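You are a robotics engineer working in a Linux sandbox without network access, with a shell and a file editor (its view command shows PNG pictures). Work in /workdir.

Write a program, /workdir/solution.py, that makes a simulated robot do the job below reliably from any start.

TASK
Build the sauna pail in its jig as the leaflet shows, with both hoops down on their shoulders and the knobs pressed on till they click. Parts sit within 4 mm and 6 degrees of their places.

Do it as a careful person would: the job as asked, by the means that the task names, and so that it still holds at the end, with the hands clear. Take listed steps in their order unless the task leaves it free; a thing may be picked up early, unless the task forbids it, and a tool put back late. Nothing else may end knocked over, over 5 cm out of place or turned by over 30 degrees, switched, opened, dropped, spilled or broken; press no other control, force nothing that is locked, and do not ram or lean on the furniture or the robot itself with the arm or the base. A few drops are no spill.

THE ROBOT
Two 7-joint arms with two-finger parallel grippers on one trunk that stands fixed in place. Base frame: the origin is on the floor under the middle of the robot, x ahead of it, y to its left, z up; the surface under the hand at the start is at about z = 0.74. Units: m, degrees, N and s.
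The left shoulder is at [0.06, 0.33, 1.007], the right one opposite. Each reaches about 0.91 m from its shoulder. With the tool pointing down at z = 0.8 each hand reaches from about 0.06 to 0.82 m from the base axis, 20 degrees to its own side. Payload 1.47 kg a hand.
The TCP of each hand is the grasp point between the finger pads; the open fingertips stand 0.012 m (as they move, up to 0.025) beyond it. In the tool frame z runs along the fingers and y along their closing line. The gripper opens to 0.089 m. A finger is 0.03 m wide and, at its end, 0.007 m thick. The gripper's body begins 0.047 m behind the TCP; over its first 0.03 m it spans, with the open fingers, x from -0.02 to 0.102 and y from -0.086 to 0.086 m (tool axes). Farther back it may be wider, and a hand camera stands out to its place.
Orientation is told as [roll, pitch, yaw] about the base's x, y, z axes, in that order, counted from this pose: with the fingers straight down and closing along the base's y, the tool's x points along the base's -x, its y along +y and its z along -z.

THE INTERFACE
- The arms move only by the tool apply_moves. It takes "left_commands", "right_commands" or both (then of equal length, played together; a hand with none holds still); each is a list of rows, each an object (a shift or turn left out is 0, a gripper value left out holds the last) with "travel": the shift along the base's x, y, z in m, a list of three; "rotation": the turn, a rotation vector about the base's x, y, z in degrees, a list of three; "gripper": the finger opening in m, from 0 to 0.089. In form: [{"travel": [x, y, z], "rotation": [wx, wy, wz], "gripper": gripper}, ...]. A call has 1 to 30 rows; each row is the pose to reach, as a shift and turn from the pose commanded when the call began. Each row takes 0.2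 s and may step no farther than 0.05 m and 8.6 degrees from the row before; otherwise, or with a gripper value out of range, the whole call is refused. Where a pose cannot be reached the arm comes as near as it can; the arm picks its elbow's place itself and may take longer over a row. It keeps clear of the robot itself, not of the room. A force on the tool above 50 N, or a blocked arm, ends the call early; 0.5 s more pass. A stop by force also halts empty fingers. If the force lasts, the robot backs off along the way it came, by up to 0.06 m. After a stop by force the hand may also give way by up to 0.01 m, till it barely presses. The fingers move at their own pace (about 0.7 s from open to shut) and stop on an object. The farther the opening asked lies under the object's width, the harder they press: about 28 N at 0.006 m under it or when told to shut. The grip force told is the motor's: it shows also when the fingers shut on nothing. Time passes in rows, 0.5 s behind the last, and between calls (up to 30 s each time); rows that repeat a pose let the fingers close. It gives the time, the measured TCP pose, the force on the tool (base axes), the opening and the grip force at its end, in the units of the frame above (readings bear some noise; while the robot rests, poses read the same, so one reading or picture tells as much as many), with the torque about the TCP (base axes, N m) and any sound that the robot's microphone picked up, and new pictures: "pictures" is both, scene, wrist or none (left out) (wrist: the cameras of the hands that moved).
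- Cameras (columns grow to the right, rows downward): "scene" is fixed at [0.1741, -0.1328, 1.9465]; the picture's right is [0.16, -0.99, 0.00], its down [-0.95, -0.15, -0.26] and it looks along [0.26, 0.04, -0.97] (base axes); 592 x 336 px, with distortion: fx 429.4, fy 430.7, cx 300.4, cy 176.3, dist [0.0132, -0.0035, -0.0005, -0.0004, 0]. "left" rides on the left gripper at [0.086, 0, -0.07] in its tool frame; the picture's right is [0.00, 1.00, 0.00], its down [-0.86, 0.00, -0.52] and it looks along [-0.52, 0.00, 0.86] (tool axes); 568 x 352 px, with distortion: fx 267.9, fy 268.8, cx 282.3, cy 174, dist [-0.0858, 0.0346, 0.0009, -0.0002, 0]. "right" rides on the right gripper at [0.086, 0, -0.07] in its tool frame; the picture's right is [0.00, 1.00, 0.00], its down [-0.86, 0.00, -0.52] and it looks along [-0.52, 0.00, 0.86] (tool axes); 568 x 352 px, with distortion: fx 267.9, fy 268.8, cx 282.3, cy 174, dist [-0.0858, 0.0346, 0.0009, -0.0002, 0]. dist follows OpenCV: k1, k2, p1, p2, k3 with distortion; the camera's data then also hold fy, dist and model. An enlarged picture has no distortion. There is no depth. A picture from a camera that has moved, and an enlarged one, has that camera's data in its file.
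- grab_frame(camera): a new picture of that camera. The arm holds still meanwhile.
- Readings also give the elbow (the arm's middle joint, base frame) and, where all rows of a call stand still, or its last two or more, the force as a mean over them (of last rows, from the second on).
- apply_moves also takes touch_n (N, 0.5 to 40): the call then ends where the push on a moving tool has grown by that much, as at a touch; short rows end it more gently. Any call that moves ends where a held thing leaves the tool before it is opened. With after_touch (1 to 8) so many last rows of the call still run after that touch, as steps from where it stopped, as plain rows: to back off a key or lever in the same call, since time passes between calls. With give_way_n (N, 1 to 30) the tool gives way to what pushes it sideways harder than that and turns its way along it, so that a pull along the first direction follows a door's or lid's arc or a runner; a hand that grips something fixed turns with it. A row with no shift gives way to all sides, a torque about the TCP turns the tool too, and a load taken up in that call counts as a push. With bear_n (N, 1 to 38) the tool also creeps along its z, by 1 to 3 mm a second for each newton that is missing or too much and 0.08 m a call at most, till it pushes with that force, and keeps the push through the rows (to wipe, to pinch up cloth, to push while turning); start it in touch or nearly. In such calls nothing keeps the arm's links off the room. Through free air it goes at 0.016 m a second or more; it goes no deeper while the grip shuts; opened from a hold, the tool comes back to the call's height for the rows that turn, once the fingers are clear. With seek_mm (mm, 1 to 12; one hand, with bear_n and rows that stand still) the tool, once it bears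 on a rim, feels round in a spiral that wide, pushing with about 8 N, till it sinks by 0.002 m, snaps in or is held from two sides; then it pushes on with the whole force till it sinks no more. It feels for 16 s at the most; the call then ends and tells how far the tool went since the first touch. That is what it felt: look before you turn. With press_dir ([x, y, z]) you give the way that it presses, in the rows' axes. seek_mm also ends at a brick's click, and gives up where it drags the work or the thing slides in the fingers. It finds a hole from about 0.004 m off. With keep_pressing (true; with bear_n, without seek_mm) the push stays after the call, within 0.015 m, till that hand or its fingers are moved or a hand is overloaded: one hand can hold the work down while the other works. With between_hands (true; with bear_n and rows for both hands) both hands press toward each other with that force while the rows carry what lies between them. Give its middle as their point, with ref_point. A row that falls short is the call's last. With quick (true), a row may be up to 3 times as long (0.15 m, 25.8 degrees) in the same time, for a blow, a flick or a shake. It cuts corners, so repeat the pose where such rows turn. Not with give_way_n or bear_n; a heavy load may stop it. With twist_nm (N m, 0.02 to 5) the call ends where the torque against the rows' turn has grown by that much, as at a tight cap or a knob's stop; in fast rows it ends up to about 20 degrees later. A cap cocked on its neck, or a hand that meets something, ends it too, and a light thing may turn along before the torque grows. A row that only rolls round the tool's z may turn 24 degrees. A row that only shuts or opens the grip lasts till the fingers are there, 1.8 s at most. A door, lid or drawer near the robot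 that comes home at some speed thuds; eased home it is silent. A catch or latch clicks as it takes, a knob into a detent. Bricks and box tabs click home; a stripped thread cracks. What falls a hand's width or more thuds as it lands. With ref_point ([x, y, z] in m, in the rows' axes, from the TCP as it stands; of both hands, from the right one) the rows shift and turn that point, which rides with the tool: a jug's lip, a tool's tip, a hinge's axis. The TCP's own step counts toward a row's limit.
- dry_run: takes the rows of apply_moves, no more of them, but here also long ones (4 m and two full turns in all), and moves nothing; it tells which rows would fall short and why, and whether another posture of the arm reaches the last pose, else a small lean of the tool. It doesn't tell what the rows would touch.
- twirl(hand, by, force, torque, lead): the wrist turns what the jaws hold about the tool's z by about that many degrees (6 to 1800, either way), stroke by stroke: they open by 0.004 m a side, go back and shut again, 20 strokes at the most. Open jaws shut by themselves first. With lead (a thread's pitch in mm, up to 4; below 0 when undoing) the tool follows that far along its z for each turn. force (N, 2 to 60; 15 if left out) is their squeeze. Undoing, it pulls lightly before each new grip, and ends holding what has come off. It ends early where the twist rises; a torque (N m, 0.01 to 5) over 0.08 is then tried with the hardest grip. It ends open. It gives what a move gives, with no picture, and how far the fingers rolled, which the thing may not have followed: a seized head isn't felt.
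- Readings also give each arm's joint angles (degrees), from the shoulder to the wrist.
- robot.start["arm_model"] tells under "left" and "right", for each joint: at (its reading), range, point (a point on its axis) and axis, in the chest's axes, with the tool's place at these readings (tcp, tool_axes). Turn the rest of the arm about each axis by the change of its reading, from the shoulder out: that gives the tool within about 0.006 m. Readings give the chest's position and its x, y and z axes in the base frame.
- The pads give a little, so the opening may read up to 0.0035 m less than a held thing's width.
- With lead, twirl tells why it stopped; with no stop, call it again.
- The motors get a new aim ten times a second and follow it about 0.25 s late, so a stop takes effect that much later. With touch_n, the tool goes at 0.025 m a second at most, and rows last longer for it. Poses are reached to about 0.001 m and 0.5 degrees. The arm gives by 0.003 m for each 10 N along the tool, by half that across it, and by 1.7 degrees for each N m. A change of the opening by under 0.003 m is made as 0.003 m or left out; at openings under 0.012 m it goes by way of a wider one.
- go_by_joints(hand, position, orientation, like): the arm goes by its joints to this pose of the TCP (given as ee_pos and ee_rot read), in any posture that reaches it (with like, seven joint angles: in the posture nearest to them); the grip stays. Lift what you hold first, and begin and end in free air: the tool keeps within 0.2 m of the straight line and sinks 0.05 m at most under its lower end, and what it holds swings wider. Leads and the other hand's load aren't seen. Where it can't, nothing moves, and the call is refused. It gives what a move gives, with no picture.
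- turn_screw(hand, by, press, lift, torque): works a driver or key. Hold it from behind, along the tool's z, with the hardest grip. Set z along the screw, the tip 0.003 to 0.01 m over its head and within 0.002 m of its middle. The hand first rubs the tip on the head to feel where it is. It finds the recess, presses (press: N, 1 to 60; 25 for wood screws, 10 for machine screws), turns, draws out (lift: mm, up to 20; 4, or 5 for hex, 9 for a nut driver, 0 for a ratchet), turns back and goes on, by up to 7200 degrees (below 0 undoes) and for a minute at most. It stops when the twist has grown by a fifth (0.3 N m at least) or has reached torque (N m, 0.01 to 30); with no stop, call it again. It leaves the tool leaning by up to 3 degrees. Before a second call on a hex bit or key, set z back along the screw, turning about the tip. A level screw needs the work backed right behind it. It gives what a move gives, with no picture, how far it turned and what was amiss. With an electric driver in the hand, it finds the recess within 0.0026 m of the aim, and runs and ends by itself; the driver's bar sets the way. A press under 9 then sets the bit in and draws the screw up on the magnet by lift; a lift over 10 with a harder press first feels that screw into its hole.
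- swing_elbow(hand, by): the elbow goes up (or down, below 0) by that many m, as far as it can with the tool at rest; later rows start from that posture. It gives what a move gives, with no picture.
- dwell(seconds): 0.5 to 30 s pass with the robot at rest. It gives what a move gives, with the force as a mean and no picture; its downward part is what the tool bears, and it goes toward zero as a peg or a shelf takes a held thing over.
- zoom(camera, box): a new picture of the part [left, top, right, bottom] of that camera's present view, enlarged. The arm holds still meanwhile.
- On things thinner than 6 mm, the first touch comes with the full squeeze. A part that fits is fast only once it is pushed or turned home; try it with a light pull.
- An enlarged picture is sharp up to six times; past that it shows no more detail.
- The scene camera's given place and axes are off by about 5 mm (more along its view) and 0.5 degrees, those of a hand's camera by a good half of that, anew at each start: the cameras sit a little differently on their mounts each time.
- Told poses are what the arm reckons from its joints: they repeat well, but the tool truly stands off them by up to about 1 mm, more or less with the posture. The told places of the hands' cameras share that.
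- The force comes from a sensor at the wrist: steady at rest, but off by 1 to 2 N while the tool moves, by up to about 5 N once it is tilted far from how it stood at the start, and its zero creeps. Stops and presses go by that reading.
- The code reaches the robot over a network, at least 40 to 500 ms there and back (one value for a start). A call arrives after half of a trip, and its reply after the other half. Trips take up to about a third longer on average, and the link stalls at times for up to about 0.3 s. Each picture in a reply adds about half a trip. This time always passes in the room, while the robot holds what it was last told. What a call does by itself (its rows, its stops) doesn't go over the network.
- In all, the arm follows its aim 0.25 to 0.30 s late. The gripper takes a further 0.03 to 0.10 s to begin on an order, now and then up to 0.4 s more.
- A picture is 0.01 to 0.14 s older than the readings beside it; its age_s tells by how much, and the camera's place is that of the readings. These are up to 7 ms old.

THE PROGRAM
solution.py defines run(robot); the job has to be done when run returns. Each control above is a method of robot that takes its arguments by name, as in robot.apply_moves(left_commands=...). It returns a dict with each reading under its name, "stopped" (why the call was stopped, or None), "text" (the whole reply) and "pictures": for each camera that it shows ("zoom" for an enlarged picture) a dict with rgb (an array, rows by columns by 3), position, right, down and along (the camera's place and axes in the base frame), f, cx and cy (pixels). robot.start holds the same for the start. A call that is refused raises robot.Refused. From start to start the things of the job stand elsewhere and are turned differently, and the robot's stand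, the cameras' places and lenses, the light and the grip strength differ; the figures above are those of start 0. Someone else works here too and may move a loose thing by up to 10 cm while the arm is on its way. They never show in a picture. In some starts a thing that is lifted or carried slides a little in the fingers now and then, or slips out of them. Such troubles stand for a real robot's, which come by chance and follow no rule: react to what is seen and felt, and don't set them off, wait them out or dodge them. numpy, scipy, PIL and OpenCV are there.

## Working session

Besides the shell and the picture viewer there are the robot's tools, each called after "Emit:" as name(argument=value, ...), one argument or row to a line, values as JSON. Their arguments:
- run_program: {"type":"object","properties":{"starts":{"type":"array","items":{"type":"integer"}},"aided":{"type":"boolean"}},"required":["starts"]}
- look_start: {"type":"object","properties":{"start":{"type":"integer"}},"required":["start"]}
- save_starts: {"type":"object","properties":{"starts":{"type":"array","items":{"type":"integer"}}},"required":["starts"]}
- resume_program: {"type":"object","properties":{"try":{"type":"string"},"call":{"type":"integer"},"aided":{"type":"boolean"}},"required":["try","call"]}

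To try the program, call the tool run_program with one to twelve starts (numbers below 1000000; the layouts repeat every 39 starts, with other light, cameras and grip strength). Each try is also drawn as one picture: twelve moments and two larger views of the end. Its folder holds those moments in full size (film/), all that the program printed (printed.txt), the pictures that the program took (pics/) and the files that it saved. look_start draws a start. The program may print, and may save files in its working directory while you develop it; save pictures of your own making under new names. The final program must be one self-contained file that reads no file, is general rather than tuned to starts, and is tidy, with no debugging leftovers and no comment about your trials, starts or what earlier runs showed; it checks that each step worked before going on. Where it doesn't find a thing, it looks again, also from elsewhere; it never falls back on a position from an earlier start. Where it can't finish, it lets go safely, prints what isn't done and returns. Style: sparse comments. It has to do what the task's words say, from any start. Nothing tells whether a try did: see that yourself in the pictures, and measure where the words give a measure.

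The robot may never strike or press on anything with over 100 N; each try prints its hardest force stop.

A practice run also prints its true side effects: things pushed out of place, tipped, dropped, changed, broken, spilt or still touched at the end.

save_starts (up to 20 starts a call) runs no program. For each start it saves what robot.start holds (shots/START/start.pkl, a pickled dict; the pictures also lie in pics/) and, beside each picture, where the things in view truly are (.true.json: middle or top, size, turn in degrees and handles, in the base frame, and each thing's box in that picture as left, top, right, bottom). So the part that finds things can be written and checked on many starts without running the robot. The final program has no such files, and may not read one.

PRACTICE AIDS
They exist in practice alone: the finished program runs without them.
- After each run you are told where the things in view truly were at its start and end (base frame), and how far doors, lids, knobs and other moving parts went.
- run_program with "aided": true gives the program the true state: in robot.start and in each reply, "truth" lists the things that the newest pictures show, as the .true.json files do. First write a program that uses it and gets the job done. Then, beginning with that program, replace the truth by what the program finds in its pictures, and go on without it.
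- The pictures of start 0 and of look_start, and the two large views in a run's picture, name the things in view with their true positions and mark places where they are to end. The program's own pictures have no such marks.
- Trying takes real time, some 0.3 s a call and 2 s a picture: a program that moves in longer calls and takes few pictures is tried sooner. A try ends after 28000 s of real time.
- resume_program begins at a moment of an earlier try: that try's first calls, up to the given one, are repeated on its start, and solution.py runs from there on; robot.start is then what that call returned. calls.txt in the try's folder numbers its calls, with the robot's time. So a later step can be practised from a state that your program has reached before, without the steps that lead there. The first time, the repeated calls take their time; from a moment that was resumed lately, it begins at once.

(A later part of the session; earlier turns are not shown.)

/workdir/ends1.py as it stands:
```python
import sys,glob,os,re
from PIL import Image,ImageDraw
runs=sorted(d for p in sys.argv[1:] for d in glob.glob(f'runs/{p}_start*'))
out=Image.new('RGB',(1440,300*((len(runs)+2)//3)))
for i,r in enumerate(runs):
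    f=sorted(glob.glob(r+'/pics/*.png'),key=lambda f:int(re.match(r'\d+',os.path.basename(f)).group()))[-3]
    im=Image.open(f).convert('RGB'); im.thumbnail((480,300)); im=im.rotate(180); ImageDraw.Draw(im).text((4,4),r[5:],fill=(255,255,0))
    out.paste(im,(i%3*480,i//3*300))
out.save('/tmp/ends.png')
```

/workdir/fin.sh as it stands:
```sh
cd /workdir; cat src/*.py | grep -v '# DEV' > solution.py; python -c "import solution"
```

Emit:
resume_program(
  try="071_start439",
  call=584,
)

```text
start 439: the program ran to its end; ended at 1412 s after 282 calls; force stops 0; side effects: none; picture: runs/073_start439/film.png
truly, at the start (base frame, m): tall brown stave middle [0.462, -0.281, 0.772], turned 166.0 degrees; short pale stave middle [0.306, -0.394, 0.802], turned -73.0 degrees; short pale stave middle [0.412, -0.332, 0.802], turned 17.0 degrees; short pale stave middle [0.64, -0.181, 0.802], turned -111.0 degrees; short pale stave middle [0.332, -0.498, 0.802], turned 13.0 degrees; short pale stave middle [0.28, -0.02, 0.802], turned 50.0 degrees; short pale stave middle [0.419, -0.447, 0.802], turned 27.0 degrees; tall brown stave middle [0.346, 0.151, 0.839], turned 169.0 degrees; short pale stave middle [0.633, -0.082, 0.802], turned -26.0 degrees; short pale stave middle [0.296, 0.302, 0.802], turned 96.0 degrees; short pale stave middle [0.621, 0.018, 0.802], turned -46.0 degrees; short pale stave middle [0.29, -0.127, 0.802], turned -146.0 degrees; short pale stave middle [0.53, 0.05, 0.802], turned 94.0 degrees; short pale stave middle [0.576, 0.015, 0.802], turned -177.0 degrees; wide copper hoop middle [0.521, 0.321, 0.748], turned 70.0 degrees; narrow copper hoop middle [0.569, -0.452, 0.748], turned -6.0 degrees
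truly, at the end (base frame, m): tall brown stave middle [0.48, -0.156, 0.849], turned -90.0 degrees; short pale stave middle [0.554, -0.063, 0.812], turned 12.0 degrees; short pale stave middle [0.449, -0.012, 0.812], turned 116.0 degrees; short pale stave middle [0.448, -0.148, 0.812], turned -116.0 degrees; short pale stave middle [0.539, -0.128, 0.812], turned -38.0 degrees; short pale stave middle [0.514, -0.012, 0.812], turned 65.0 degrees; short pale stave middle [0.554, -0.097, 0.812], turned -13.0 degrees; tall brown stave middle [0.482, -0.005, 0.849], turned 90.0 degrees; short pale stave middle [0.421, -0.128, 0.812], turned -142.0 degrees; short pale stave middle [0.54, -0.033, 0.812], turned 39.0 degrees; short pale stave middle [0.407, -0.063, 0.812], turned 167.0 degrees; short pale stave middle [0.513, -0.148, 0.812], turned -65.0 degrees; short pale stave middle [0.422, -0.032, 0.812], turned 141.0 degrees; short pale stave middle [0.407, -0.098, 0.812], turned -167.0 degrees; wide copper hoop middle [0.481, -0.081, 0.788], turned -166.0 degrees; narrow copper hoop middle [0.481, -0.081, 0.854], turned 95.0 degrees
[]
The pail is built.
clock 1412.1 cpu 32 MB 400
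```

```bash
cd /workdir && grep -n "straighten\|placed\|grip" runs/073_start439/dev.txt | cut -c1-160; sh fin.sh && awk 'length>120' solution.py | wc -l && python -m py_compile solution.py && cp solution.py v/final_074.py && cp -r src v/src_074; grep -c "DEV" solution.py; tail -8 solution.py
```

```text
3:straighten short -6.01
4:  grip 0.0113 [0.6  0.01 0.57] [0.001 0.307]
10:  grip 0.0035 [ 0.6  -0.15  0.93] [0.0004 0.3162]
19:  grip 0.0218 [-1.31  0.65 -0.36] [0.0005 0.5733]
29:  placed 0.68 [-0.6 -0.7 -0.4] [ 0.3  0.3 -0.1]
33:  grip 0.0215 [-1.19  0.77 -0.39] [0.0004 0.3638]
38:  placed 0.29 [-0.2 -0.8 -0. ] [0.2 0.5 0.1]
48:  grip 0.0218 [ 0.59 -0.19  1.19] [0.0013 0.0752]
53:  placed 0.28 [-0.  -0.4 -0.1] [-0.5 -0.4 -0. ]
0
0


def run(robot):
    builder = Builder(robot)
    try:
        builder.build()
    finally:
        builder.finish()
```

Emit:
run_program(
  starts=[441,442,443,444,445,446],
)

```text
start 441: the program ran to its end; ended at 1414 s after 794 calls; force stops 0; side effects: none; picture: runs/074_start441/film.png
truly, at the start (base frame, m): tall brown stave middle [0.359, -0.366, 0.839], turned 16.0 degrees; short pale stave middle [0.34, -0.557, 0.802], turned -162.0 degrees; short pale stave middle [0.543, -0.066, 0.802], turned 155.0 degrees; short pale stave middle [0.327, -0.243, 0.802], turned 73.0 degrees; short pale stave middle [0.253, -0.168, 0.802], turned -49.0 degrees; short pale stave middle [0.613, -0.353, 0.802], turned 30.0 degrees; short pale stave middle [0.484, -0.355, 0.802], turned -81.0 degrees; tall brown stave middle [0.283, 0.177, 0.839], turned -165.0 degrees; short pale stave middle [0.617, -0.127, 0.802], turned 110.0 degrees; short pale stave middle [0.581, -0.167, 0.802], turned 84.0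 degrees; short pale stave middle [0.25, -0.095, 0.802], turned -28.0 degrees; short pale stave middle [0.589, -0.011, 0.802], turned -70.0 degrees; short pale stave middle [0.298, -0.053, 0.749], turned -87.0 degrees; short pale stave middle [0.529, -0.006, 0.765], turned -93.0 degrees; wide copper hoop middle [0.543, 0.257, 0.748], turned -95.0 degrees; narrow copper hoop middle [0.544, -0.548, 0.748], turned 94.0 degrees
truly, at the end (base frame, m): tall brown stave middle [0.431, -0.205, 0.849], turned -90.0 degrees; short pale stave middle [0.49, -0.176, 0.812], turned -37.0 degrees; short pale stave middle [0.504, -0.146, 0.812], turned -12.0 degrees; short pale stave middle [0.463, -0.062, 0.812], turned 64.0 degrees; short pale stave middle [0.489, -0.083, 0.812], turned 39.0 degrees; short pale stave middle [0.396, -0.062, 0.812], turned 116.0 degrees; short pale stave middle [0.504, -0.113, 0.812], turned 14.0 degrees; tall brown stave middle [0.43, -0.055, 0.849], turned 90.0 degrees; short pale stave middle [0.37, -0.084, 0.812], turned 142.0 degrees; short pale stave middle [0.371, -0.178, 0.812], turned -141.0 degrees; short pale stave middle [0.464, -0.197, 0.812], turned -64.0 degrees; short pale stave middle [0.398, -0.198, 0.812], turned -116.0 degrees; short pale stave middle [0.356, -0.114, 0.812], turned 168.0 degrees; short pale stave middle [0.356, -0.148, 0.812], turned -167.0 degrees; wide copper hoop middle [0.43, -0.131, 0.788], turned 99.0 degrees; narrow copper hoop middle [0.431, -0.13, 0.854], turned 141.0 degrees
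The pail is built.

start 442: the program ran to its end; ended at 1961 s after 1128 calls; force stops 0; side effects: none; picture: runs/074_start442/film.png
truly, at the start (base frame, m): tall brown stave middle [0.518, -0.492, 0.839], turned -167.0 degrees; short pale stave middle [0.449, -0.335, 0.802], turned -57.0 degrees; short pale stave middle [0.69, 0.001, 0.802], turned -12.0 degrees; short pale stave middle [0.381, -0.421, 0.802], turned 55.0 degrees; short pale stave middle [0.449, -0.42, 0.802], turned 144.0 degrees; short pale stave middle [0.572, -0.164, 0.779], turned -93.0 degrees; short pale stave middle [0.472, -0.535, 0.802], turned 162.0 degrees; tall brown stave middle [0.747, -0.035, 0.839], turned 40.0 degrees; short pale stave middle [0.435, -0.049, 0.802], turned 160.0 degrees; short pale stave middle [0.5, 0.254, 0.802], turned -8.0 degrees; short pale stave middle [0.428, 0.027, 0.802], turned -141.0 degrees; short pale stave middle [0.75, 0.047, 0.802], turned 4.0 degrees; short pale stave middle [0.421, -0.177, 0.802], turned -109.0 degrees; short pale stave middle [0.496, 0.019, 0.802], turned 98.0 degrees; wide copper hoop middle [0.74, 0.298, 0.748], turned 100.0 degrees; narrow copper hoop middle [0.731, -0.453, 0.748], turned 176.0 degrees
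truly, at the end (base frame, m): tall brown stave middle [0.58, -0.005, 0.85], turned 90.0 degrees; short pale stave middle [0.654, -0.096, 0.812], turned -13.0 degrees; short pale stave middle [0.548, -0.148, 0.812], turned -115.0 degrees; short pale stave middle [0.613, -0.012, 0.813], turned 65.0 degrees; short pale stave middle [0.654, -0.062, 0.812], turned 13.0 degrees; short pale stave middle [0.548, -0.012, 0.812], turned 115.0 degrees; short pale stave middle [0.507, -0.098, 0.812], turned -167.0 degrees; tall brown stave middle [0.58, -0.156, 0.85], turned -89.0 degrees; short pale stave middle [0.64, -0.127, 0.812], turned -39.0 degrees; short pale stave middle [0.521, -0.033, 0.812], turned 140.0 degrees; short pale stave middle [0.639, -0.033, 0.812], turned 39.0 degrees; short pale stave middle [0.507, -0.063, 0.812], turned 166.0 degrees; short pale stave middle [0.613, -0.148, 0.812], turned -64.0 degrees; short pale stave middle [0.521, -0.128, 0.813], turned -141.0 degrees; wide copper hoop middle [0.58, -0.08, 0.788], turned 47.0 degrees; narrow copper hoop middle [0.58, -0.08, 0.854], turned 62.0 degrees
Looking again: a stave would not go in.
Looking again: stopped in row 6 (right hand): the held thing left the tool; the commanded pose is now the measured one.
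The pail is built.

start 443: the program ran to its end; ended at 1211 s after 748 calls; force stops 0; side effects: none; picture: runs/074_start443/film.png
truly, at the start (base frame, m): tall brown stave middle [0.605, -0.276, 0.839], turned -110.0 degrees; short pale stave middle [0.588, -0.167, 0.802], turned -120.0 degrees; short pale stave middle [0.58, 0.072, 0.802], turned -167.0 degrees; short pale stave middle [0.511, -0.267, 0.802], turned 81.0 degrees; short pale stave middle [0.234, -0.107, 0.802], turned 119.0 degrees; short pale stave middle [0.296, -0.139, 0.802], turned 165.0 degrees; short pale stave middle [0.287, -0.497, 0.802], turned -106.0 degrees; tall brown stave middle [0.612, 0.185, 0.839], turned 23.0 degrees; short pale stave middle [0.48, -0.144, 0.802], turned -86.0 degrees; short pale stave middle [0.494, 0.198, 0.802], turned -52.0 degrees; short pale stave middle [0.278, -0.022, 0.802], turned 56.0 degrees; short pale stave middle [0.258, 0.217, 0.802], turned -158.0 degrees; short pale stave middle [0.261, 0.303, 0.802], turned -106.0 degrees; short pale stave middle [0.31, 0.093, 0.802], turned -37.0 degrees; wide copper hoop middle [0.437, 0.339, 0.748], turned 88.0 degrees; narrow copper hoop middle [0.479, -0.447, 0.748], turned 56.0 degrees
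truly, at the end (base frame, m): tall brown stave middle [0.43, 0.045, 0.849], turned 90.0 degrees; short pale stave middle [0.372, -0.078, 0.812], turned -141.0 degrees; short pale stave middle [0.372, 0.018, 0.812], turned 141.0 degrees; short pale stave middle [0.357, -0.012, 0.812], turned 167.0 degrees; short pale stave middle [0.463, 0.038, 0.812], turned 65.0 degrees; short pale stave middle [0.489, -0.077, 0.812], turned -38.0 degrees; short pale stave middle [0.503, -0.012, 0.812], turned 13.0 degrees; tall brown stave middle [0.431, -0.105, 0.849], turned -90.0 degrees; short pale stave middle [0.356, -0.045, 0.812], turned -168.0 degrees; short pale stave middle [0.398, -0.098, 0.812], turned -115.0 degrees; short pale stave middle [0.489, 0.018, 0.812], turned 39.0 degrees; short pale stave middle [0.463, -0.099, 0.812], turned -64.0 degrees; short pale stave middle [0.398, 0.038, 0.812], turned 115.0 degrees; short pale stave middle [0.504, -0.046, 0.812], turned -13.0 degrees; wide copper hoop middle [0.43, -0.03, 0.788], turned 138.0 degrees; narrow copper hoop middle [0.43, -0.03, 0.854], turned -64.0 degrees
The pail is built.

start 444: the program ran to its end; ended at 1340 s after 810 calls; force stops 0; side effects: none; picture: runs/074_start444/film.png
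truly, at the start (base frame, m): tall brown stave middle [0.623, -0.364, 0.839], turned -12.0 degrees; short pale stave middle [0.541, -0.313, 0.802], turned 105.0 degrees; short pale stave middle [0.339, -0.298, 0.802], turned -61.0 degrees; short pale stave middle [0.24, -0.278, 0.802], turned -133.0 degrees; short pale stave middle [0.46, -0.309, 0.802], turned 88.0 degrees; short pale stave middle [0.23, -0.174, 0.802], turned 13.0 degrees; short pale stave middle [0.306, -0.421, 0.802], turned 138.0 degrees; tall brown stave middle [0.355, 0.187, 0.839], turned -13.0 degrees; short pale stave middle [0.564, -0.042, 0.802], turned -113.0 degrees; short pale stave middle [0.383, -0.063, 0.802], turned -102.0 degrees; short pale stave middle [0.32, 0.099, 0.802], turned -15.0 degrees; short pale stave middle [0.585, -0.259, 0.802], turned -57.0 degrees; short pale stave middle [0.276, -0.143, 0.802], turned 152.0 degrees; short pale stave middle [0.574, -0.106, 0.802], turned -176.0 degrees; wide copper hoop middle [0.509, 0.175, 0.748], turned -49.0 degrees; narrow copper hoop middle [0.661, -0.503, 0.748], turned 98.0 degrees
truly, at the end (base frame, m): tall brown stave middle [0.431, -0.105, 0.849], turned 89.0 degrees; short pale stave middle [0.371, -0.132, 0.812], turned 141.0 degrees; short pale stave middle [0.356, -0.197, 0.812], turned -168.0 degrees; short pale stave middle [0.397, -0.111, 0.812], turned 114.0 degrees; short pale stave middle [0.356, -0.162, 0.812], turned 167.0 degrees; short pale stave middle [0.461, -0.249, 0.812], turned -64.0 degrees; short pale stave middle [0.488, -0.227, 0.812], turned -39.0 degrees; tall brown stave middle [0.428, -0.256, 0.849], turned -91.0 degrees; short pale stave middle [0.503, -0.164, 0.812], turned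 12.0 degrees; short pale stave middle [0.503, -0.198, 0.812], turned -13.0 degrees; short pale stave middle [0.489, -0.134, 0.812], turned 38.0 degrees; short pale stave middle [0.37, -0.227, 0.812], turned -142.0 degrees; short pale stave middle [0.464, -0.112, 0.812], turned 63.0 degrees; short pale stave middle [0.396, -0.248, 0.812], turned -117.0 degrees; wide copper hoop middle [0.429, -0.18, 0.788], turned -36.0 degrees; narrow copper hoop middle [0.43, -0.18, 0.854], turned 150.0 degrees
The pail is built.

start 445: the program ran to its end; ended at 2357 s after 1293 calls; force stops 0; side effects: none; picture: runs/074_start445/film.png
truly, at the start (base frame, m): tall brown stave middle [0.765, -0.093, 0.745], turned 74.0 degrees; short pale stave middle [0.571, -0.107, 0.802], turned -111.0 degrees; short pale stave middle [0.483, -0.073, 0.802], turned 84.0 degrees; short pale stave middle [0.646, -0.093, 0.802], turned 80.0 degrees; short pale stave middle [0.388, -0.317, 0.802], turned 108.0 degrees; short pale stave middle [0.386, -0.162, 0.802], turned -103.0 degrees; short pale stave middle [0.366, 0.112, 0.749], turned -75.0 degrees; tall brown stave middle [0.429, 0.244, 0.839], turned 81.0 degrees; short pale stave middle [0.416, 0.409, 0.802], turned 157.0 degrees; short pale stave middle [0.386, 0.027, 0.749], turned -5.0 degrees; short pale stave middle [0.733, -0.106, 0.749], turned 114.0 degrees; short pale stave middle [0.747, 0.089, 0.802], turned 41.0 degrees; short pale stave middle [0.532, 0.496, 0.749], turned -127.0 degrees; short pale stave middle [0.497, 0.133, 0.802], turned -11.0 degrees; wide copper hoop middle [0.617, 0.366, 0.748], turned 91.0 degrees; narrow copper hoop middle [0.708, -0.307, 0.748], turned 80.0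 degrees
truly, at the end (base frame, m): tall brown stave middle [0.58, -0.055, 0.849], turned -89.0 degrees; short pale stave middle [0.521, 0.067, 0.812], turned 141.0 degrees; short pale stave middle [0.638, -0.027, 0.812], turned -38.0 degrees; short pale stave middle [0.654, 0.037, 0.812], turned 14.0 degrees; short pale stave middle [0.613, -0.048, 0.812], turned -64.0 degrees; short pale stave middle [0.612, 0.089, 0.812], turned 65.0 degrees; short pale stave middle [0.521, -0.028, 0.812], turned -142.0 degrees; tall brown stave middle [0.579, 0.096, 0.849], turned 91.0 degrees; short pale stave middle [0.639, 0.067, 0.812], turned 39.0 degrees; short pale stave middle [0.548, -0.048, 0.812], turned -115.0 degrees; short pale stave middle [0.506, 0.003, 0.812], turned -167.0 degrees; short pale stave middle [0.547, 0.088, 0.812], turned 116.0 degrees; short pale stave middle [0.506, 0.037, 0.812], turned 168.0 degrees; short pale stave middle [0.653, 0.003, 0.812], turned -12.0 degrees; wide copper hoop middle [0.58, 0.02, 0.788], turned -153.0 degrees; narrow copper hoop middle [0.58, 0.02, 0.854], turned -21.0 degrees
Looking again: stopped in row 3 (left hand): the held thing left the tool; the commanded pose is now the measured one.
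Looking again: stopped in row 4 (right hand): the held thing left the tool; the commanded pose is now the measured one.
Looking again: something has turned up.
Looking again: stopped in row 5 (right hand): the held thing left the tool; the commanded pose is now the measured one.
The pail is built.

start 446: the program ran to its end; ended at 2045 s after 1157 calls; force stops 0; side effects: none; picture: runs/074_start446/film.png
truly, at the start (base frame, m): tall brown stave middle [0.599, -0.272, 0.839], turned 18.0 degrees; short pale stave middle [0.76, 0.116, 0.802], turned 31.0 degrees; short pale stave middle [0.474, 0.016, 0.802], turned 4.0 degrees; short pale stave middle [0.631, 0.078, 0.802], turned 21.0 degrees; short pale stave middle [0.479, -0.088, 0.802], turned -159.0 degrees; short pale stave middle [0.649, -0.133, 0.802], turned 151.0 degrees; short pale stave middle [0.699, -0.053, 0.802], turned -98.0 degrees; tall brown stave middle [0.748, 0.202, 0.839], turned -18.0 degrees; short pale stave middle [0.503, 0.348, 0.802], turned -25.0 degrees; short pale stave middle [0.429, 0.29, 0.802], turned -101.0 degrees; short pale stave middle [0.397, 0.083, 0.802], turned 177.0 degrees; short pale stave middle [0.411, 0.023, 0.802], turned -142.0 degrees; short pale stave middle [0.682, 0.064, 0.802], turned -25.0 degrees; short pale stave middle [0.52, 0.243, 0.746], turned 126.0 degrees; wide copper hoop middle [0.635, 0.326, 0.748], turned -90.0 degrees; narrow copper hoop middle [0.617, -0.481, 0.748], turned -172.0 degrees
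truly, at the end (base frame, m): tall brown stave middle [0.581, 0.045, 0.85], turned 90.0 degrees; short pale stave middle [0.522, -0.078, 0.812], turned -141.0 degrees; short pale stave middle [0.64, -0.077, 0.812], turned -38.0 degrees; short pale stave middle [0.522, 0.017, 0.812], turned 141.0 degrees; short pale stave middle [0.654, -0.012, 0.812], turned 13.0 degrees; short pale stave middle [0.548, 0.038, 0.812], turned 115.0 degrees; short pale stave middle [0.654, -0.046, 0.812], turned -13.0 degrees; tall brown stave middle [0.582, -0.106, 0.849], turned -89.0 degrees; short pale stave middle [0.507, -0.046, 0.812], turned -167.0 degrees; short pale stave middle [0.64, 0.018, 0.812], turned 39.0 degrees; short pale stave middle [0.614, 0.038, 0.812], turned 64.0 degrees; short pale stave middle [0.614, -0.098, 0.812], turned -63.0 degrees; short pale stave middle [0.547, -0.099, 0.812], turned -116.0 degrees; short pale stave middle [0.507, -0.013, 0.812], turned 165.0 degrees; wide copper hoop middle [0.58, -0.03, 0.788], turned 137.0 degrees; narrow copper hoop middle [0.581, -0.03, 0.854], turned -177.0 degrees
Looking again: stopped in row 7 (left hand): the held thing left the tool; the commanded pose is now the measured one.
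Looking again: stopped in row 5 (left hand): the held thing left the tool; the commanded pose is now the measured one.
Looking again: something has turned up.
Looking again: something has turned up.
The pail is built.
```

```bash
cd /workdir && python ends1.py 074 && python x20.py 074_start442 074_start445 074_start446; OMP_NUM_THREADS=1 python x38.py 074 2>&1 | grep -v dropping
```

```text
074_start442 182 182
074_start445 242 242
074_start446 222 222
8
074_start441   561 [ -0.1  -0.8  -1.3   0.6   0.4   1.2   1.2   1.0   0.3   0.4  -0.1   1.1   1.4   0.9] max 1.4 q 0.33 2s
074_start441   785 [  0.2   1.1   1.4   1.3   0.9   0.7   0.6   0.3   1.7   1.1   0.9   0.7  -0.4  -0.1] max 1.7 q 0.19 2s
074_start442   868 [ -0.2  -0.8  -1.9  -2.0  -0.2   0.7   1.0   0.9   0.2  -0.2   0.7   0.5   1.9   1.1] max 2.0 q 0.35 2s
074_start442  1116 [ -0.1  -0.2  -0.5  -0.6   0.9   1.1   1.1   0.4   0.2   0.9   0.9   1.6   0.9  -0.1] max 1.6 q 0.26 2s
074_start443   516 [ -0.8  -1.7  -1.8  -1.7  -1.2   1.4   1.9   1.3   0.3   0.0   0.6   1.1   0.9   0.2] max 1.9 q 0.26 2s
074_start443   739 [ -0.5  -1.2  -1.8  -1.3  -0.8   0.4   0.9   0.7   0.1   0.5   0.9   1.3   1.6   0.0] max 1.8 q 0.28 2s
074_start444   530 [ -1.2  -1.6  -2.3  -2.3  -2.4   0.8   1.0   0.3  -0.2  -0.3   0.8   0.8   0.8  -0.1] max 2.4 q 0.25 2s
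074_start444   802 [ -0.6  -0.8  -1.2  -0.7  -0.4  -1.0  -0.4  -1.6  -1.3  -1.2  -1.3  -1.2  -1.1  -0.8] max 1.6 q 0.24 2s
074_start445  1059 [  0.2  -1.0  -1.2  -1.4  -1.7   0.8   1.2   1.0  -0.1  -0.1   0.3   0.8   1.2   1.0] max 1.7 q 0.25 2s
074_start445  1279 [  0.7  -0.1   0.2  -0.1   0.1   0.3   0.2   0.4   0.2  -0.1   0.3   0.8   0.6   0.7] max 0.8 q 0.27 2s
074_start446   860 [ -1.3  -0.8  -0.7  -1.3  -0.7   1.9   2.2   2.0   0.8   0.6  -0.3   0.4   0.6  -1.0] max 2.2 q 0.25 2s
074_start446  1144 [ -1.1  -1.2  -1.6  -1.5  -0.2   0.2   0.6   0.7   1.3   0.4   1.6   0.4   0.1  -1.1] max 1.6 q 0.17 3s
```

View /tmp/ends.png

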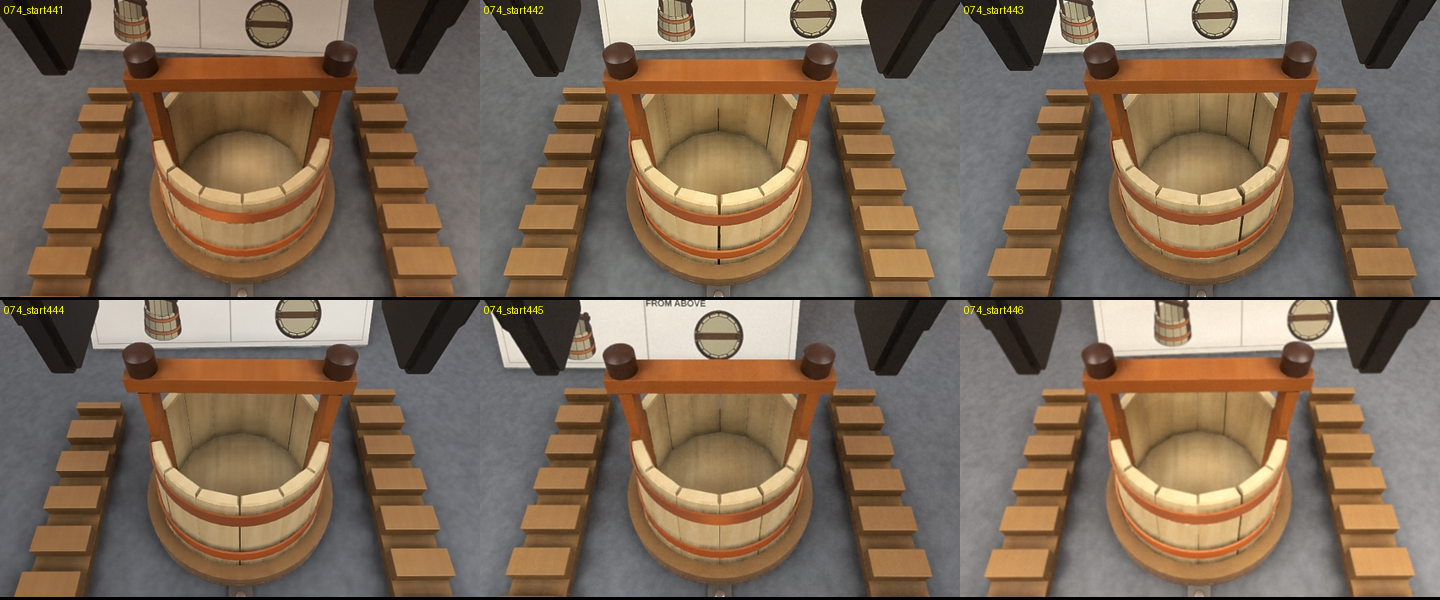

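View /tmp/s.png

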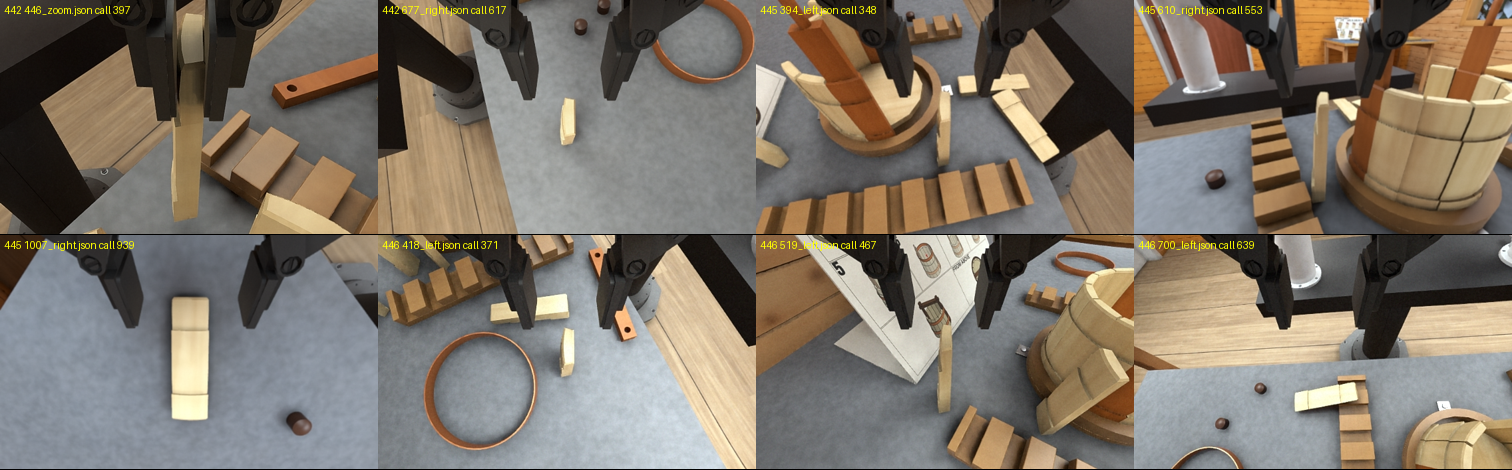

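Emit:
run_program(
  starts=[447,448,449,450,451,452],
)

```text
start 447: the program ran to its end; ended at 1804 s after 1019 calls; force stops 0; side effects: none; picture: runs/075_start447/film.png
truly, at the start (base frame, m): tall brown stave middle [0.627, -0.046, 0.756], turned 177.0 degrees; short pale stave middle [0.618, -0.238, 0.802], turned 57.0 degrees; short pale stave middle [0.545, 0.075, 0.802], turned 107.0 degrees; short pale stave middle [0.672, -0.009, 0.802], turned -4.0 degrees; short pale stave middle [0.347, -0.403, 0.802], turned 46.0 degrees; short pale stave middle [0.44, -0.476, 0.802], turned 109.0 degrees; short pale stave middle [0.33, -0.052, 0.802], turned -142.0 degrees; tall brown stave middle [0.602, -0.103, 0.839], turned 161.0 degrees; short pale stave middle [0.62, 0.119, 0.749], turned 95.0 degrees; short pale stave middle [0.294, 0.082, 0.802], turned -158.0 degrees; short pale stave middle [0.681, -0.123, 0.749], turned 105.0 degrees; short pale stave middle [0.44, 0.257, 0.802], turned -165.0 degrees; short pale stave middle [0.306, 0.309, 0.802], turned 70.0 degrees; short pale stave middle [0.365, 0.067, 0.802], turned 18.0 degrees; wide copper hoop middle [0.664, 0.357, 0.748], turned 69.0 degrees; narrow copper hoop middle [0.604, -0.393, 0.748], turned -85.0 degrees
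truly, at the end (base frame, m): tall brown stave middle [0.48, -0.105, 0.849], turned -90.0 degrees; short pale stave middle [0.421, -0.077, 0.812], turned -141.0 degrees; short pale stave middle [0.554, -0.047, 0.812], turned -13.0 degrees; short pale stave middle [0.448, 0.039, 0.812], turned 115.0 degrees; short pale stave middle [0.539, -0.077, 0.812], turned -38.0 degrees; short pale stave middle [0.421, 0.019, 0.812], turned 141.0 degrees; short pale stave middle [0.539, 0.017, 0.812], turned 39.0 degrees; tall brown stave middle [0.48, 0.046, 0.849], turned 90.0 degrees; short pale stave middle [0.407, -0.011, 0.812], turned 167.0 degrees; short pale stave middle [0.513, -0.098, 0.812], turned -64.0 degrees; short pale stave middle [0.406, -0.045, 0.812], turned -167.0 degrees; short pale stave middle [0.447, -0.098, 0.812], turned -116.0 degrees; short pale stave middle [0.513, 0.038, 0.812], turned 64.0 degrees; short pale stave middle [0.554, -0.013, 0.812], turned 13.0 degrees; wide copper hoop middle [0.48, -0.029, 0.789], turned 138.0 degrees; narrow copper hoop middle [0.48, -0.03, 0.854], turned -96.0 degrees
Looking again: a short stave is gone.
The pail is built.

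start 448: the program ran to its end; ended at 1386 s after 775 calls; force stops 0; side effects: none; picture: runs/075_start448/film.png
truly, at the start (base frame, m): tall brown stave middle [0.323, -0.322, 0.839], turned 151.0 degrees; short pale stave middle [0.622, -0.295, 0.802], turned -163.0 degrees; short pale stave middle [0.354, -0.436, 0.802], turned -165.0 degrees; short pale stave middle [0.226, -0.126, 0.802], turned 169.0 degrees; short pale stave middle [0.547, -0.122, 0.802], turned 27.0 degrees; short pale stave middle [0.276, -0.176, 0.802], turned -14.0 degrees; short pale stave middle [0.372, -0.196, 0.802], turned 159.0 degrees; tall brown stave middle [0.257, 0.02, 0.839], turned 109.0 degrees; short pale stave middle [0.448, 0.048, 0.802], turned 84.0 degrees; short pale stave middle [0.399, 0.151, 0.802], turned -23.0 degrees; short pale stave middle [0.232, 0.261, 0.802], turned 44.0 degrees; short pale stave middle [0.55, 0.139, 0.802], turned -74.0 degrees; short pale stave middle [0.275, -0.057, 0.802], turned -36.0 degrees; short pale stave middle [0.292, 0.16, 0.802], turned 175.0 degrees; wide copper hoop middle [0.592, 0.304, 0.748], turned -101.0 degrees; narrow copper hoop middle [0.613, -0.462, 0.748], turned 107.0 degrees
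truly, at the end (base frame, m): tall brown stave middle [0.43, -0.156, 0.849], turned -90.0 degrees; short pale stave middle [0.398, -0.012, 0.813], turned 115.0 degrees; short pale stave middle [0.372, -0.032, 0.812], turned 141.0 degrees; short pale stave middle [0.463, -0.012, 0.813], turned 65.0 degrees; short pale stave middle [0.504, -0.098, 0.812], turned -13.0 degrees; short pale stave middle [0.488, -0.127, 0.812], turned -39.0 degrees; short pale stave middle [0.372, -0.128, 0.812], turned -142.0 degrees; tall brown stave middle [0.43, -0.005, 0.849], turned 90.0 degrees; short pale stave middle [0.357, -0.098, 0.812], turned -167.0 degrees; short pale stave middle [0.398, -0.149, 0.812], turned -116.0 degrees; short pale stave middle [0.503, -0.064, 0.812], turned 13.0 degrees; short pale stave middle [0.356, -0.063, 0.812], turned 167.0 degrees; short pale stave middle [0.463, -0.149, 0.812], turned -64.0 degrees; short pale stave middle [0.489, -0.033, 0.813], turned 40.0 degrees; wide copper hoop middle [0.43, -0.081, 0.788], turned -28.0 degrees; narrow copper hoop middle [0.43, -0.08, 0.854], turned -146.0 degrees
The pail is built.

start 449: the program ran to its end; ended at 1297 s after 796 calls; force stops 0; side effects: none; picture: runs/075_start449/film.png
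truly, at the start (base frame, m): tall brown stave middle [0.459, -0.196, 0.839], turned -11.0 degrees; short pale stave middle [0.521, -0.25, 0.802], turned 81.0 degrees; short pale stave middle [0.556, -0.166, 0.802], turned -139.0 degrees; short pale stave middle [0.621, -0.203, 0.802], turned -151.0 degrees; short pale stave middle [0.608, -0.278, 0.802], turned -164.0 degrees; short pale stave middle [0.359, -0.374, 0.802], turned 150.0 degrees; short pale stave middle [0.264, -0.16, 0.802], turned -166.0 degrees; tall brown stave middle [0.359, 0.023, 0.839], turned -155.0 degrees; short pale stave middle [0.228, 0.029, 0.802], turned -65.0 degrees; short pale stave middle [0.235, 0.295, 0.802], turned 87.0 degrees; short pale stave middle [0.358, -0.187, 0.802], turned 157.0 degrees; short pale stave middle [0.602, 0.154, 0.802], turned -32.0 degrees; short pale stave middle [0.542, 0.16, 0.802], turned -156.0 degrees; short pale stave middle [0.307, 0.0, 0.802], turned -114.0 degrees; wide copper hoop middle [0.56, 0.316, 0.748], turned -174.0 degrees; narrow copper hoop middle [0.505, -0.448, 0.748], turned -173.0 degrees
truly, at the end (base frame, m): tall brown stave middle [0.431, -0.156, 0.849], turned -90.0 degrees; short pale stave middle [0.357, -0.095, 0.812], turned -167.0 degrees; short pale stave middle [0.372, -0.032, 0.812], turned 141.0 degrees; short pale stave middle [0.399, -0.011, 0.812], turned 115.0 degrees; short pale stave middle [0.489, -0.127, 0.812], turned -39.0 degrees; short pale stave middle [0.357, -0.062, 0.812], turned 167.0 degrees; short pale stave middle [0.464, -0.012, 0.813], turned 64.0 degrees; tall brown stave middle [0.431, -0.004, 0.85], turned 90.0 degrees; short pale stave middle [0.463, -0.149, 0.812], turned -64.0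 degrees; short pale stave middle [0.504, -0.063, 0.812], turned 13.0 degrees; short pale stave middle [0.372, -0.128, 0.812], turned -141.0 degrees; short pale stave middle [0.398, -0.149, 0.812], turned -115.0 degrees; short pale stave middle [0.504, -0.097, 0.812], turned -13.0 degrees; short pale stave middle [0.489, -0.033, 0.812], turned 39.0 degrees; wide copper hoop middle [0.43, -0.08, 0.788], turned 141.0 degrees; narrow copper hoop middle [0.431, -0.08, 0.854], turned -121.0 degrees
The pail is built.

start 450: the program ran to its end; ended at 1437 s after 860 calls; force stops 0; side effects: none; picture: runs/075_start450/film.png
truly, at the start (base frame, m): tall brown stave middle [0.31, -0.157, 0.839], turned 103.0 degrees; short pale stave middle [0.284, -0.201, 0.802], turned -84.0 degrees; short pale stave middle [0.66, 0.018, 0.802], turned -12.0 degrees; short pale stave middle [0.607, -0.165, 0.802], turned 27.0 degrees; short pale stave middle [0.308, -0.419, 0.802], turned -178.0 degrees; short pale stave middle [0.676, -0.33, 0.802], turned 43.0 degrees; short pale stave middle [0.32, -0.315, 0.802], turned -110.0 degrees; tall brown stave middle [0.286, -0.007, 0.839], turned 39.0 degrees; short pale stave middle [0.666, 0.125, 0.802], turned -149.0 degrees; short pale stave middle [0.285, 0.26, 0.802], turned 141.0 degrees; short pale stave middle [0.391, -0.187, 0.802], turned 96.0 degrees; short pale stave middle [0.296, 0.187, 0.802], turned 83.0 degrees; short pale stave middle [0.262, 0.085, 0.802], turned -36.0 degrees; short pale stave middle [0.349, -0.035, 0.802], turned 164.0 degrees; wide copper hoop middle [0.608, 0.332, 0.748], turned -46.0 degrees; narrow copper hoop middle [0.439, -0.455, 0.748], turned -107.0 degrees
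truly, at the end (base frame, m): tall brown stave middle [0.48, -0.156, 0.849], turned -90.0 degrees; short pale stave middle [0.512, -0.148, 0.812], turned -64.0 degrees; short pale stave middle [0.407, -0.096, 0.812], turned -167.0 degrees; short pale stave middle [0.447, -0.148, 0.812], turned -116.0 degrees; short pale stave middle [0.538, -0.128, 0.812], turned -38.0 degrees; short pale stave middle [0.407, -0.062, 0.812], turned 167.0 degrees; short pale stave middle [0.554, -0.063, 0.812], turned 13.0 degrees; tall brown stave middle [0.48, -0.005, 0.85], turned 90.0 degrees; short pale stave middle [0.421, -0.032, 0.812], turned 141.0 degrees; short pale stave middle [0.448, -0.011, 0.812], turned 115.0 degrees; short pale stave middle [0.421, -0.127, 0.812], turned -141.0 degrees; short pale stave middle [0.539, -0.033, 0.812], turned 38.0 degrees; short pale stave middle [0.513, -0.012, 0.813], turned 65.0 degrees; short pale stave middle [0.554, -0.097, 0.812], turned -13.0 degrees; wide copper hoop middle [0.48, -0.08, 0.788], turned 38.0 degrees; narrow copper hoop middle [0.481, -0.08, 0.854], turned 130.0 degrees
Looking again: the fingers missed a part.
The pail is built.

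start 451: the program ran to its end; ended at 1618 s after 856 calls; force stops 0; side effects: none; picture: runs/075_start451/film.png
truly, at the start (base frame, m): tall brown stave middle [0.612, -0.035, 0.839], turned -158.0 degrees; short pale stave middle [0.282, -0.363, 0.802], turned -132.0 degrees; short pale stave middle [0.496, -0.195, 0.802], turned 109.0 degrees; short pale stave middle [0.404, -0.503, 0.802], turned -13.0 degrees; short pale stave middle [0.295, -0.018, 0.802], turned -132.0 degrees; short pale stave middle [0.293, 0.04, 0.802], turned -91.0 degrees; short pale stave middle [0.563, -0.196, 0.802], turned -120.0 degrees; tall brown stave middle [0.668, -0.149, 0.839], turned 164.0 degrees; short pale stave middle [0.304, -0.078, 0.802], turned 4.0 degrees; short pale stave middle [0.415, 0.137, 0.802], turned 89.0 degrees; short pale stave middle [0.278, -0.148, 0.802], turned -153.0 degrees; short pale stave middle [0.294, 0.274, 0.802], turned -93.0 degrees; short pale stave middle [0.375, 0.018, 0.802], turned -146.0 degrees; short pale stave middle [0.326, 0.095, 0.814], turned 0.0 degrees; wide copper hoop middle [0.544, 0.274, 0.748], turned 95.0 degrees; narrow copper hoop middle [0.584, -0.393, 0.748], turned 92.0 degrees
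truly, at the end (base frame, m): tall brown stave middle [0.479, -0.005, 0.85], turned 91.0 degrees; short pale stave middle [0.513, -0.148, 0.812], turned -64.0 degrees; short pale stave middle [0.406, -0.097, 0.812], turned -167.0 degrees; short pale stave middle [0.406, -0.063, 0.812], turned 167.0 degrees; short pale stave middle [0.539, -0.127, 0.812], turned -38.0 degrees; short pale stave middle [0.539, -0.033, 0.812], turned 39.0 degrees; short pale stave middle [0.421, -0.127, 0.812], turned -141.0 degrees; tall brown stave middle [0.48, -0.156, 0.85], turned -90.0 degrees; short pale stave middle [0.553, -0.063, 0.812], turned 13.0 degrees; short pale stave middle [0.42, -0.033, 0.812], turned 142.0 degrees; short pale stave middle [0.512, -0.012, 0.813], turned 65.0 degrees; short pale stave middle [0.447, -0.012, 0.812], turned 116.0 degrees; short pale stave middle [0.447, -0.148, 0.812], turned -115.0 degrees; short pale stave middle [0.553, -0.097, 0.812], turned -13.0 degrees; wide copper hoop middle [0.479, -0.08, 0.788], turned -131.0 degrees; narrow copper hoop middle [0.48, -0.08, 0.854], turned -97.0 degrees
Looking again: stopped in row 6 (right hand): the held thing left the tool; the commanded pose is now the measured one.
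The pail is built.

start 452: the program ran to its end; ended at 1417 s after 876 calls; force stops 0; side effects: none; picture: runs/075_start452/film.png
truly, at the start (base frame, m): tall brown stave middle [0.533, -0.441, 0.839], turned 119.0 degrees; short pale stave middle [0.647, -0.449, 0.802], turned 164.0 degrees; short pale stave middle [0.433, -0.431, 0.802], turned 106.0 degrees; short pale stave middle [0.293, -0.384, 0.802], turned -14.0 degrees; short pale stave middle [0.453, -0.303, 0.749], turned 178.0 degrees; short pale stave middle [0.663, -0.237, 0.802], turned 131.0 degrees; short pale stave middle [0.318, -0.456, 0.802], turned 15.0 degrees; tall brown stave middle [0.628, -0.152, 0.839], turned -6.0 degrees; short pale stave middle [0.302, -0.151, 0.802], turned 148.0 degrees; short pale stave middle [0.639, 0.109, 0.802], turned -163.0 degrees; short pale stave middle [0.286, 0.154, 0.802], turned 176.0 degrees; short pale stave middle [0.359, -0.293, 0.802], turned -157.0 degrees; short pale stave middle [0.487, -0.067, 0.802], turned -114.0 degrees; short pale stave middle [0.281, -0.227, 0.802], turned 36.0 degrees; wide copper hoop middle [0.517, 0.142, 0.748], turned -90.0 degrees; narrow copper hoop middle [0.563, -0.632, 0.748], turned 53.0 degrees
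truly, at the end (base frame, m): tall brown stave middle [0.48, -0.105, 0.849], turned 90.0 degrees; short pale stave middle [0.553, -0.163, 0.812], turned 13.0 degrees; short pale stave middle [0.448, -0.249, 0.812], turned -115.0 degrees; short pale stave middle [0.448, -0.112, 0.812], turned 116.0 degrees; short pale stave middle [0.407, -0.163, 0.812], turned 167.0 degrees; short pale stave middle [0.554, -0.197, 0.812], turned -13.0 degrees; short pale stave middle [0.539, -0.133, 0.812], turned 39.0 degrees; tall brown stave middle [0.481, -0.256, 0.849], turned -90.0 degrees; short pale stave middle [0.513, -0.113, 0.812], turned 64.0 degrees; short pale stave middle [0.422, -0.133, 0.812], turned 141.0 degrees; short pale stave middle [0.513, -0.248, 0.812], turned -64.0 degrees; short pale stave middle [0.421, -0.227, 0.812], turned -142.0 degrees; short pale stave middle [0.406, -0.197, 0.812], turned -167.0 degrees; short pale stave middle [0.539, -0.227, 0.812], turned -39.0 degrees; wide copper hoop middle [0.481, -0.18, 0.788], turned -148.0 degrees; narrow copper hoop middle [0.48, -0.18, 0.854], turned -52.0 degrees
The pail is built.
```

```bash
cd /workdir && python ends1.py 075 && python x20.py 075_start447 075_start450 075_start451; OMP_NUM_THREADS=1 python x38.py 075 2>&1 | grep -v dropping; cmp solution.py v/final_074.py && cmp solution.py runs/075_start452/solution.py && cmp solution.py runs/074_start441/solution.py && echo same; grep -n "open(\|pickle\|imwrite\|truth\|DEV" solution.py; grep -n "^import\|^from\|print(" solution.py; cat runs/07[45]_*/printed.txt | sort | uniq -c; python -m pyflakes solution.py 2>&1 | head
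```

```text
075_start447 172 172
075_start450 155 155
075_start451 151 151
3
075_start447   690 [ -0.5  -0.8  -1.6  -1.7  -1.1   0.6   0.8   0.8   0.9   0.2  -0.8   0.4   0.2   0.2] max 1.7 q 0.31 2s
075_start447  1007 [ -0.6  -1.1  -1.5  -1.0  -1.4   0.1   0.0   0.3   0.7   0.6   0.4   0.5   0.6  -0.3] max 1.5 q 0.26 3s
075_start448   544 [ -0.5  -1.1  -0.7  -1.1   1.1   1.1   1.1   1.0   0.4  -0.7  -0.7   0.6   0.7   0.4] max 1.1 q 0.26 2s
075_start448   766 [ -0.2  -0.3  -0.1  -0.9   1.1   1.0   1.0   0.4  -0.1  -0.9  -0.5  -1.0   0.2  -0.1] max 1.1 q 0.27 3s
075_start449   518 [ -1.4  -1.0  -1.8  -3.6  -1.5   0.9   1.1   0.5  -0.1   0.1   0.6   0.9  -0.2  -0.6] max 3.6 q 0.22 2s
075_start449   787 [ -1.1  -1.4  -1.6  -1.7  -1.3   0.6   0.8   0.7  -0.2   0.1  -0.0  -0.4  -0.3  -0.5] max 1.7 q 0.20 3s
075_start450   522 [ -0.0   0.3   0.1  -1.2  -0.7  -0.3   0.3   0.2  -0.1   0.6  -0.4   0.9   0.8   0.0] max 1.2 q 0.25 2s
075_start450   851 [ -0.3   0.2  -1.0  -1.3  -0.4  -0.7   0.1  -0.2  -0.7  -0.9  -0.3   0.7   0.5   0.2] max 1.3 q 0.26 2s
075_start451   547 [  0.3  -0.6  -0.9  -0.8  -1.0   1.6   1.1   0.7  -0.1   0.1   0.1   1.3   0.8   0.5] max 1.6 q 0.26 2s
075_start451   843 [  0.6   0.7   0.7  -0.1  -0.3  -0.3  -0.2  -0.6  -0.6  -0.3  -0.2  -0.0  -0.2   0.6] max 0.7 q 0.27 3s
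075_start452   597 [ -0.7  -1.5  -1.5  -1.2   0.4   0.8   0.7   0.5  -0.4  -0.2   1.3   0.9   1.2  -0.3] max 1.5 q 0.23 2s
075_start452   868 [ -0.5  -0.9  -0.8  -0.6   0.1   0.6   0.6   0.4   0.0  -0.5  -0.5   0.4   0.6  -0.1] max 0.9 q 0.23 3s
same
2:import contextlib
3:import copy
4:import functools
5:import itertools
7:import cv2
8:import numpy as np
9:from scipy import ndimage
10:from scipy.spatial import ConvexHull, cKDTree
11:from scipy.spatial.transform import Rotation
2501:                print(f'Looking again: {mishap}.')
2512:        print('Not in place: ' + ', '.join(undone) + '.' if undone else 'The pail is built.')
      1 Looking again: a short stave is gone.
      1 Looking again: a stave would not go in.
      3 Looking again: something has turned up.
      1 Looking again: stopped in row 3 (left hand): the held thing left the tool; the commanded pose is now the measured one.
      1 Looking again: stopped in row 4 (right hand): the held thing left the tool; the commanded pose is now the measured one.
      1 Looking again: stopped in row 5 (left hand): the held thing left the tool; the commanded pose is now the measured one.
      1 Looking again: stopped in row 5 (right hand): the held thing left the tool; the commanded pose is now the measured one.
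      2 Looking again: stopped in row 6 (right hand): the held thing left the tool; the commanded pose is now the measured one.
      1 Looking again: stopped in row 7 (left hand): the held thing left the tool; the commanded pose is now the measured one.
      1 Looking again: the fingers missed a part.
     12 The pail is built.
python3.13: No module named pyflakes
```

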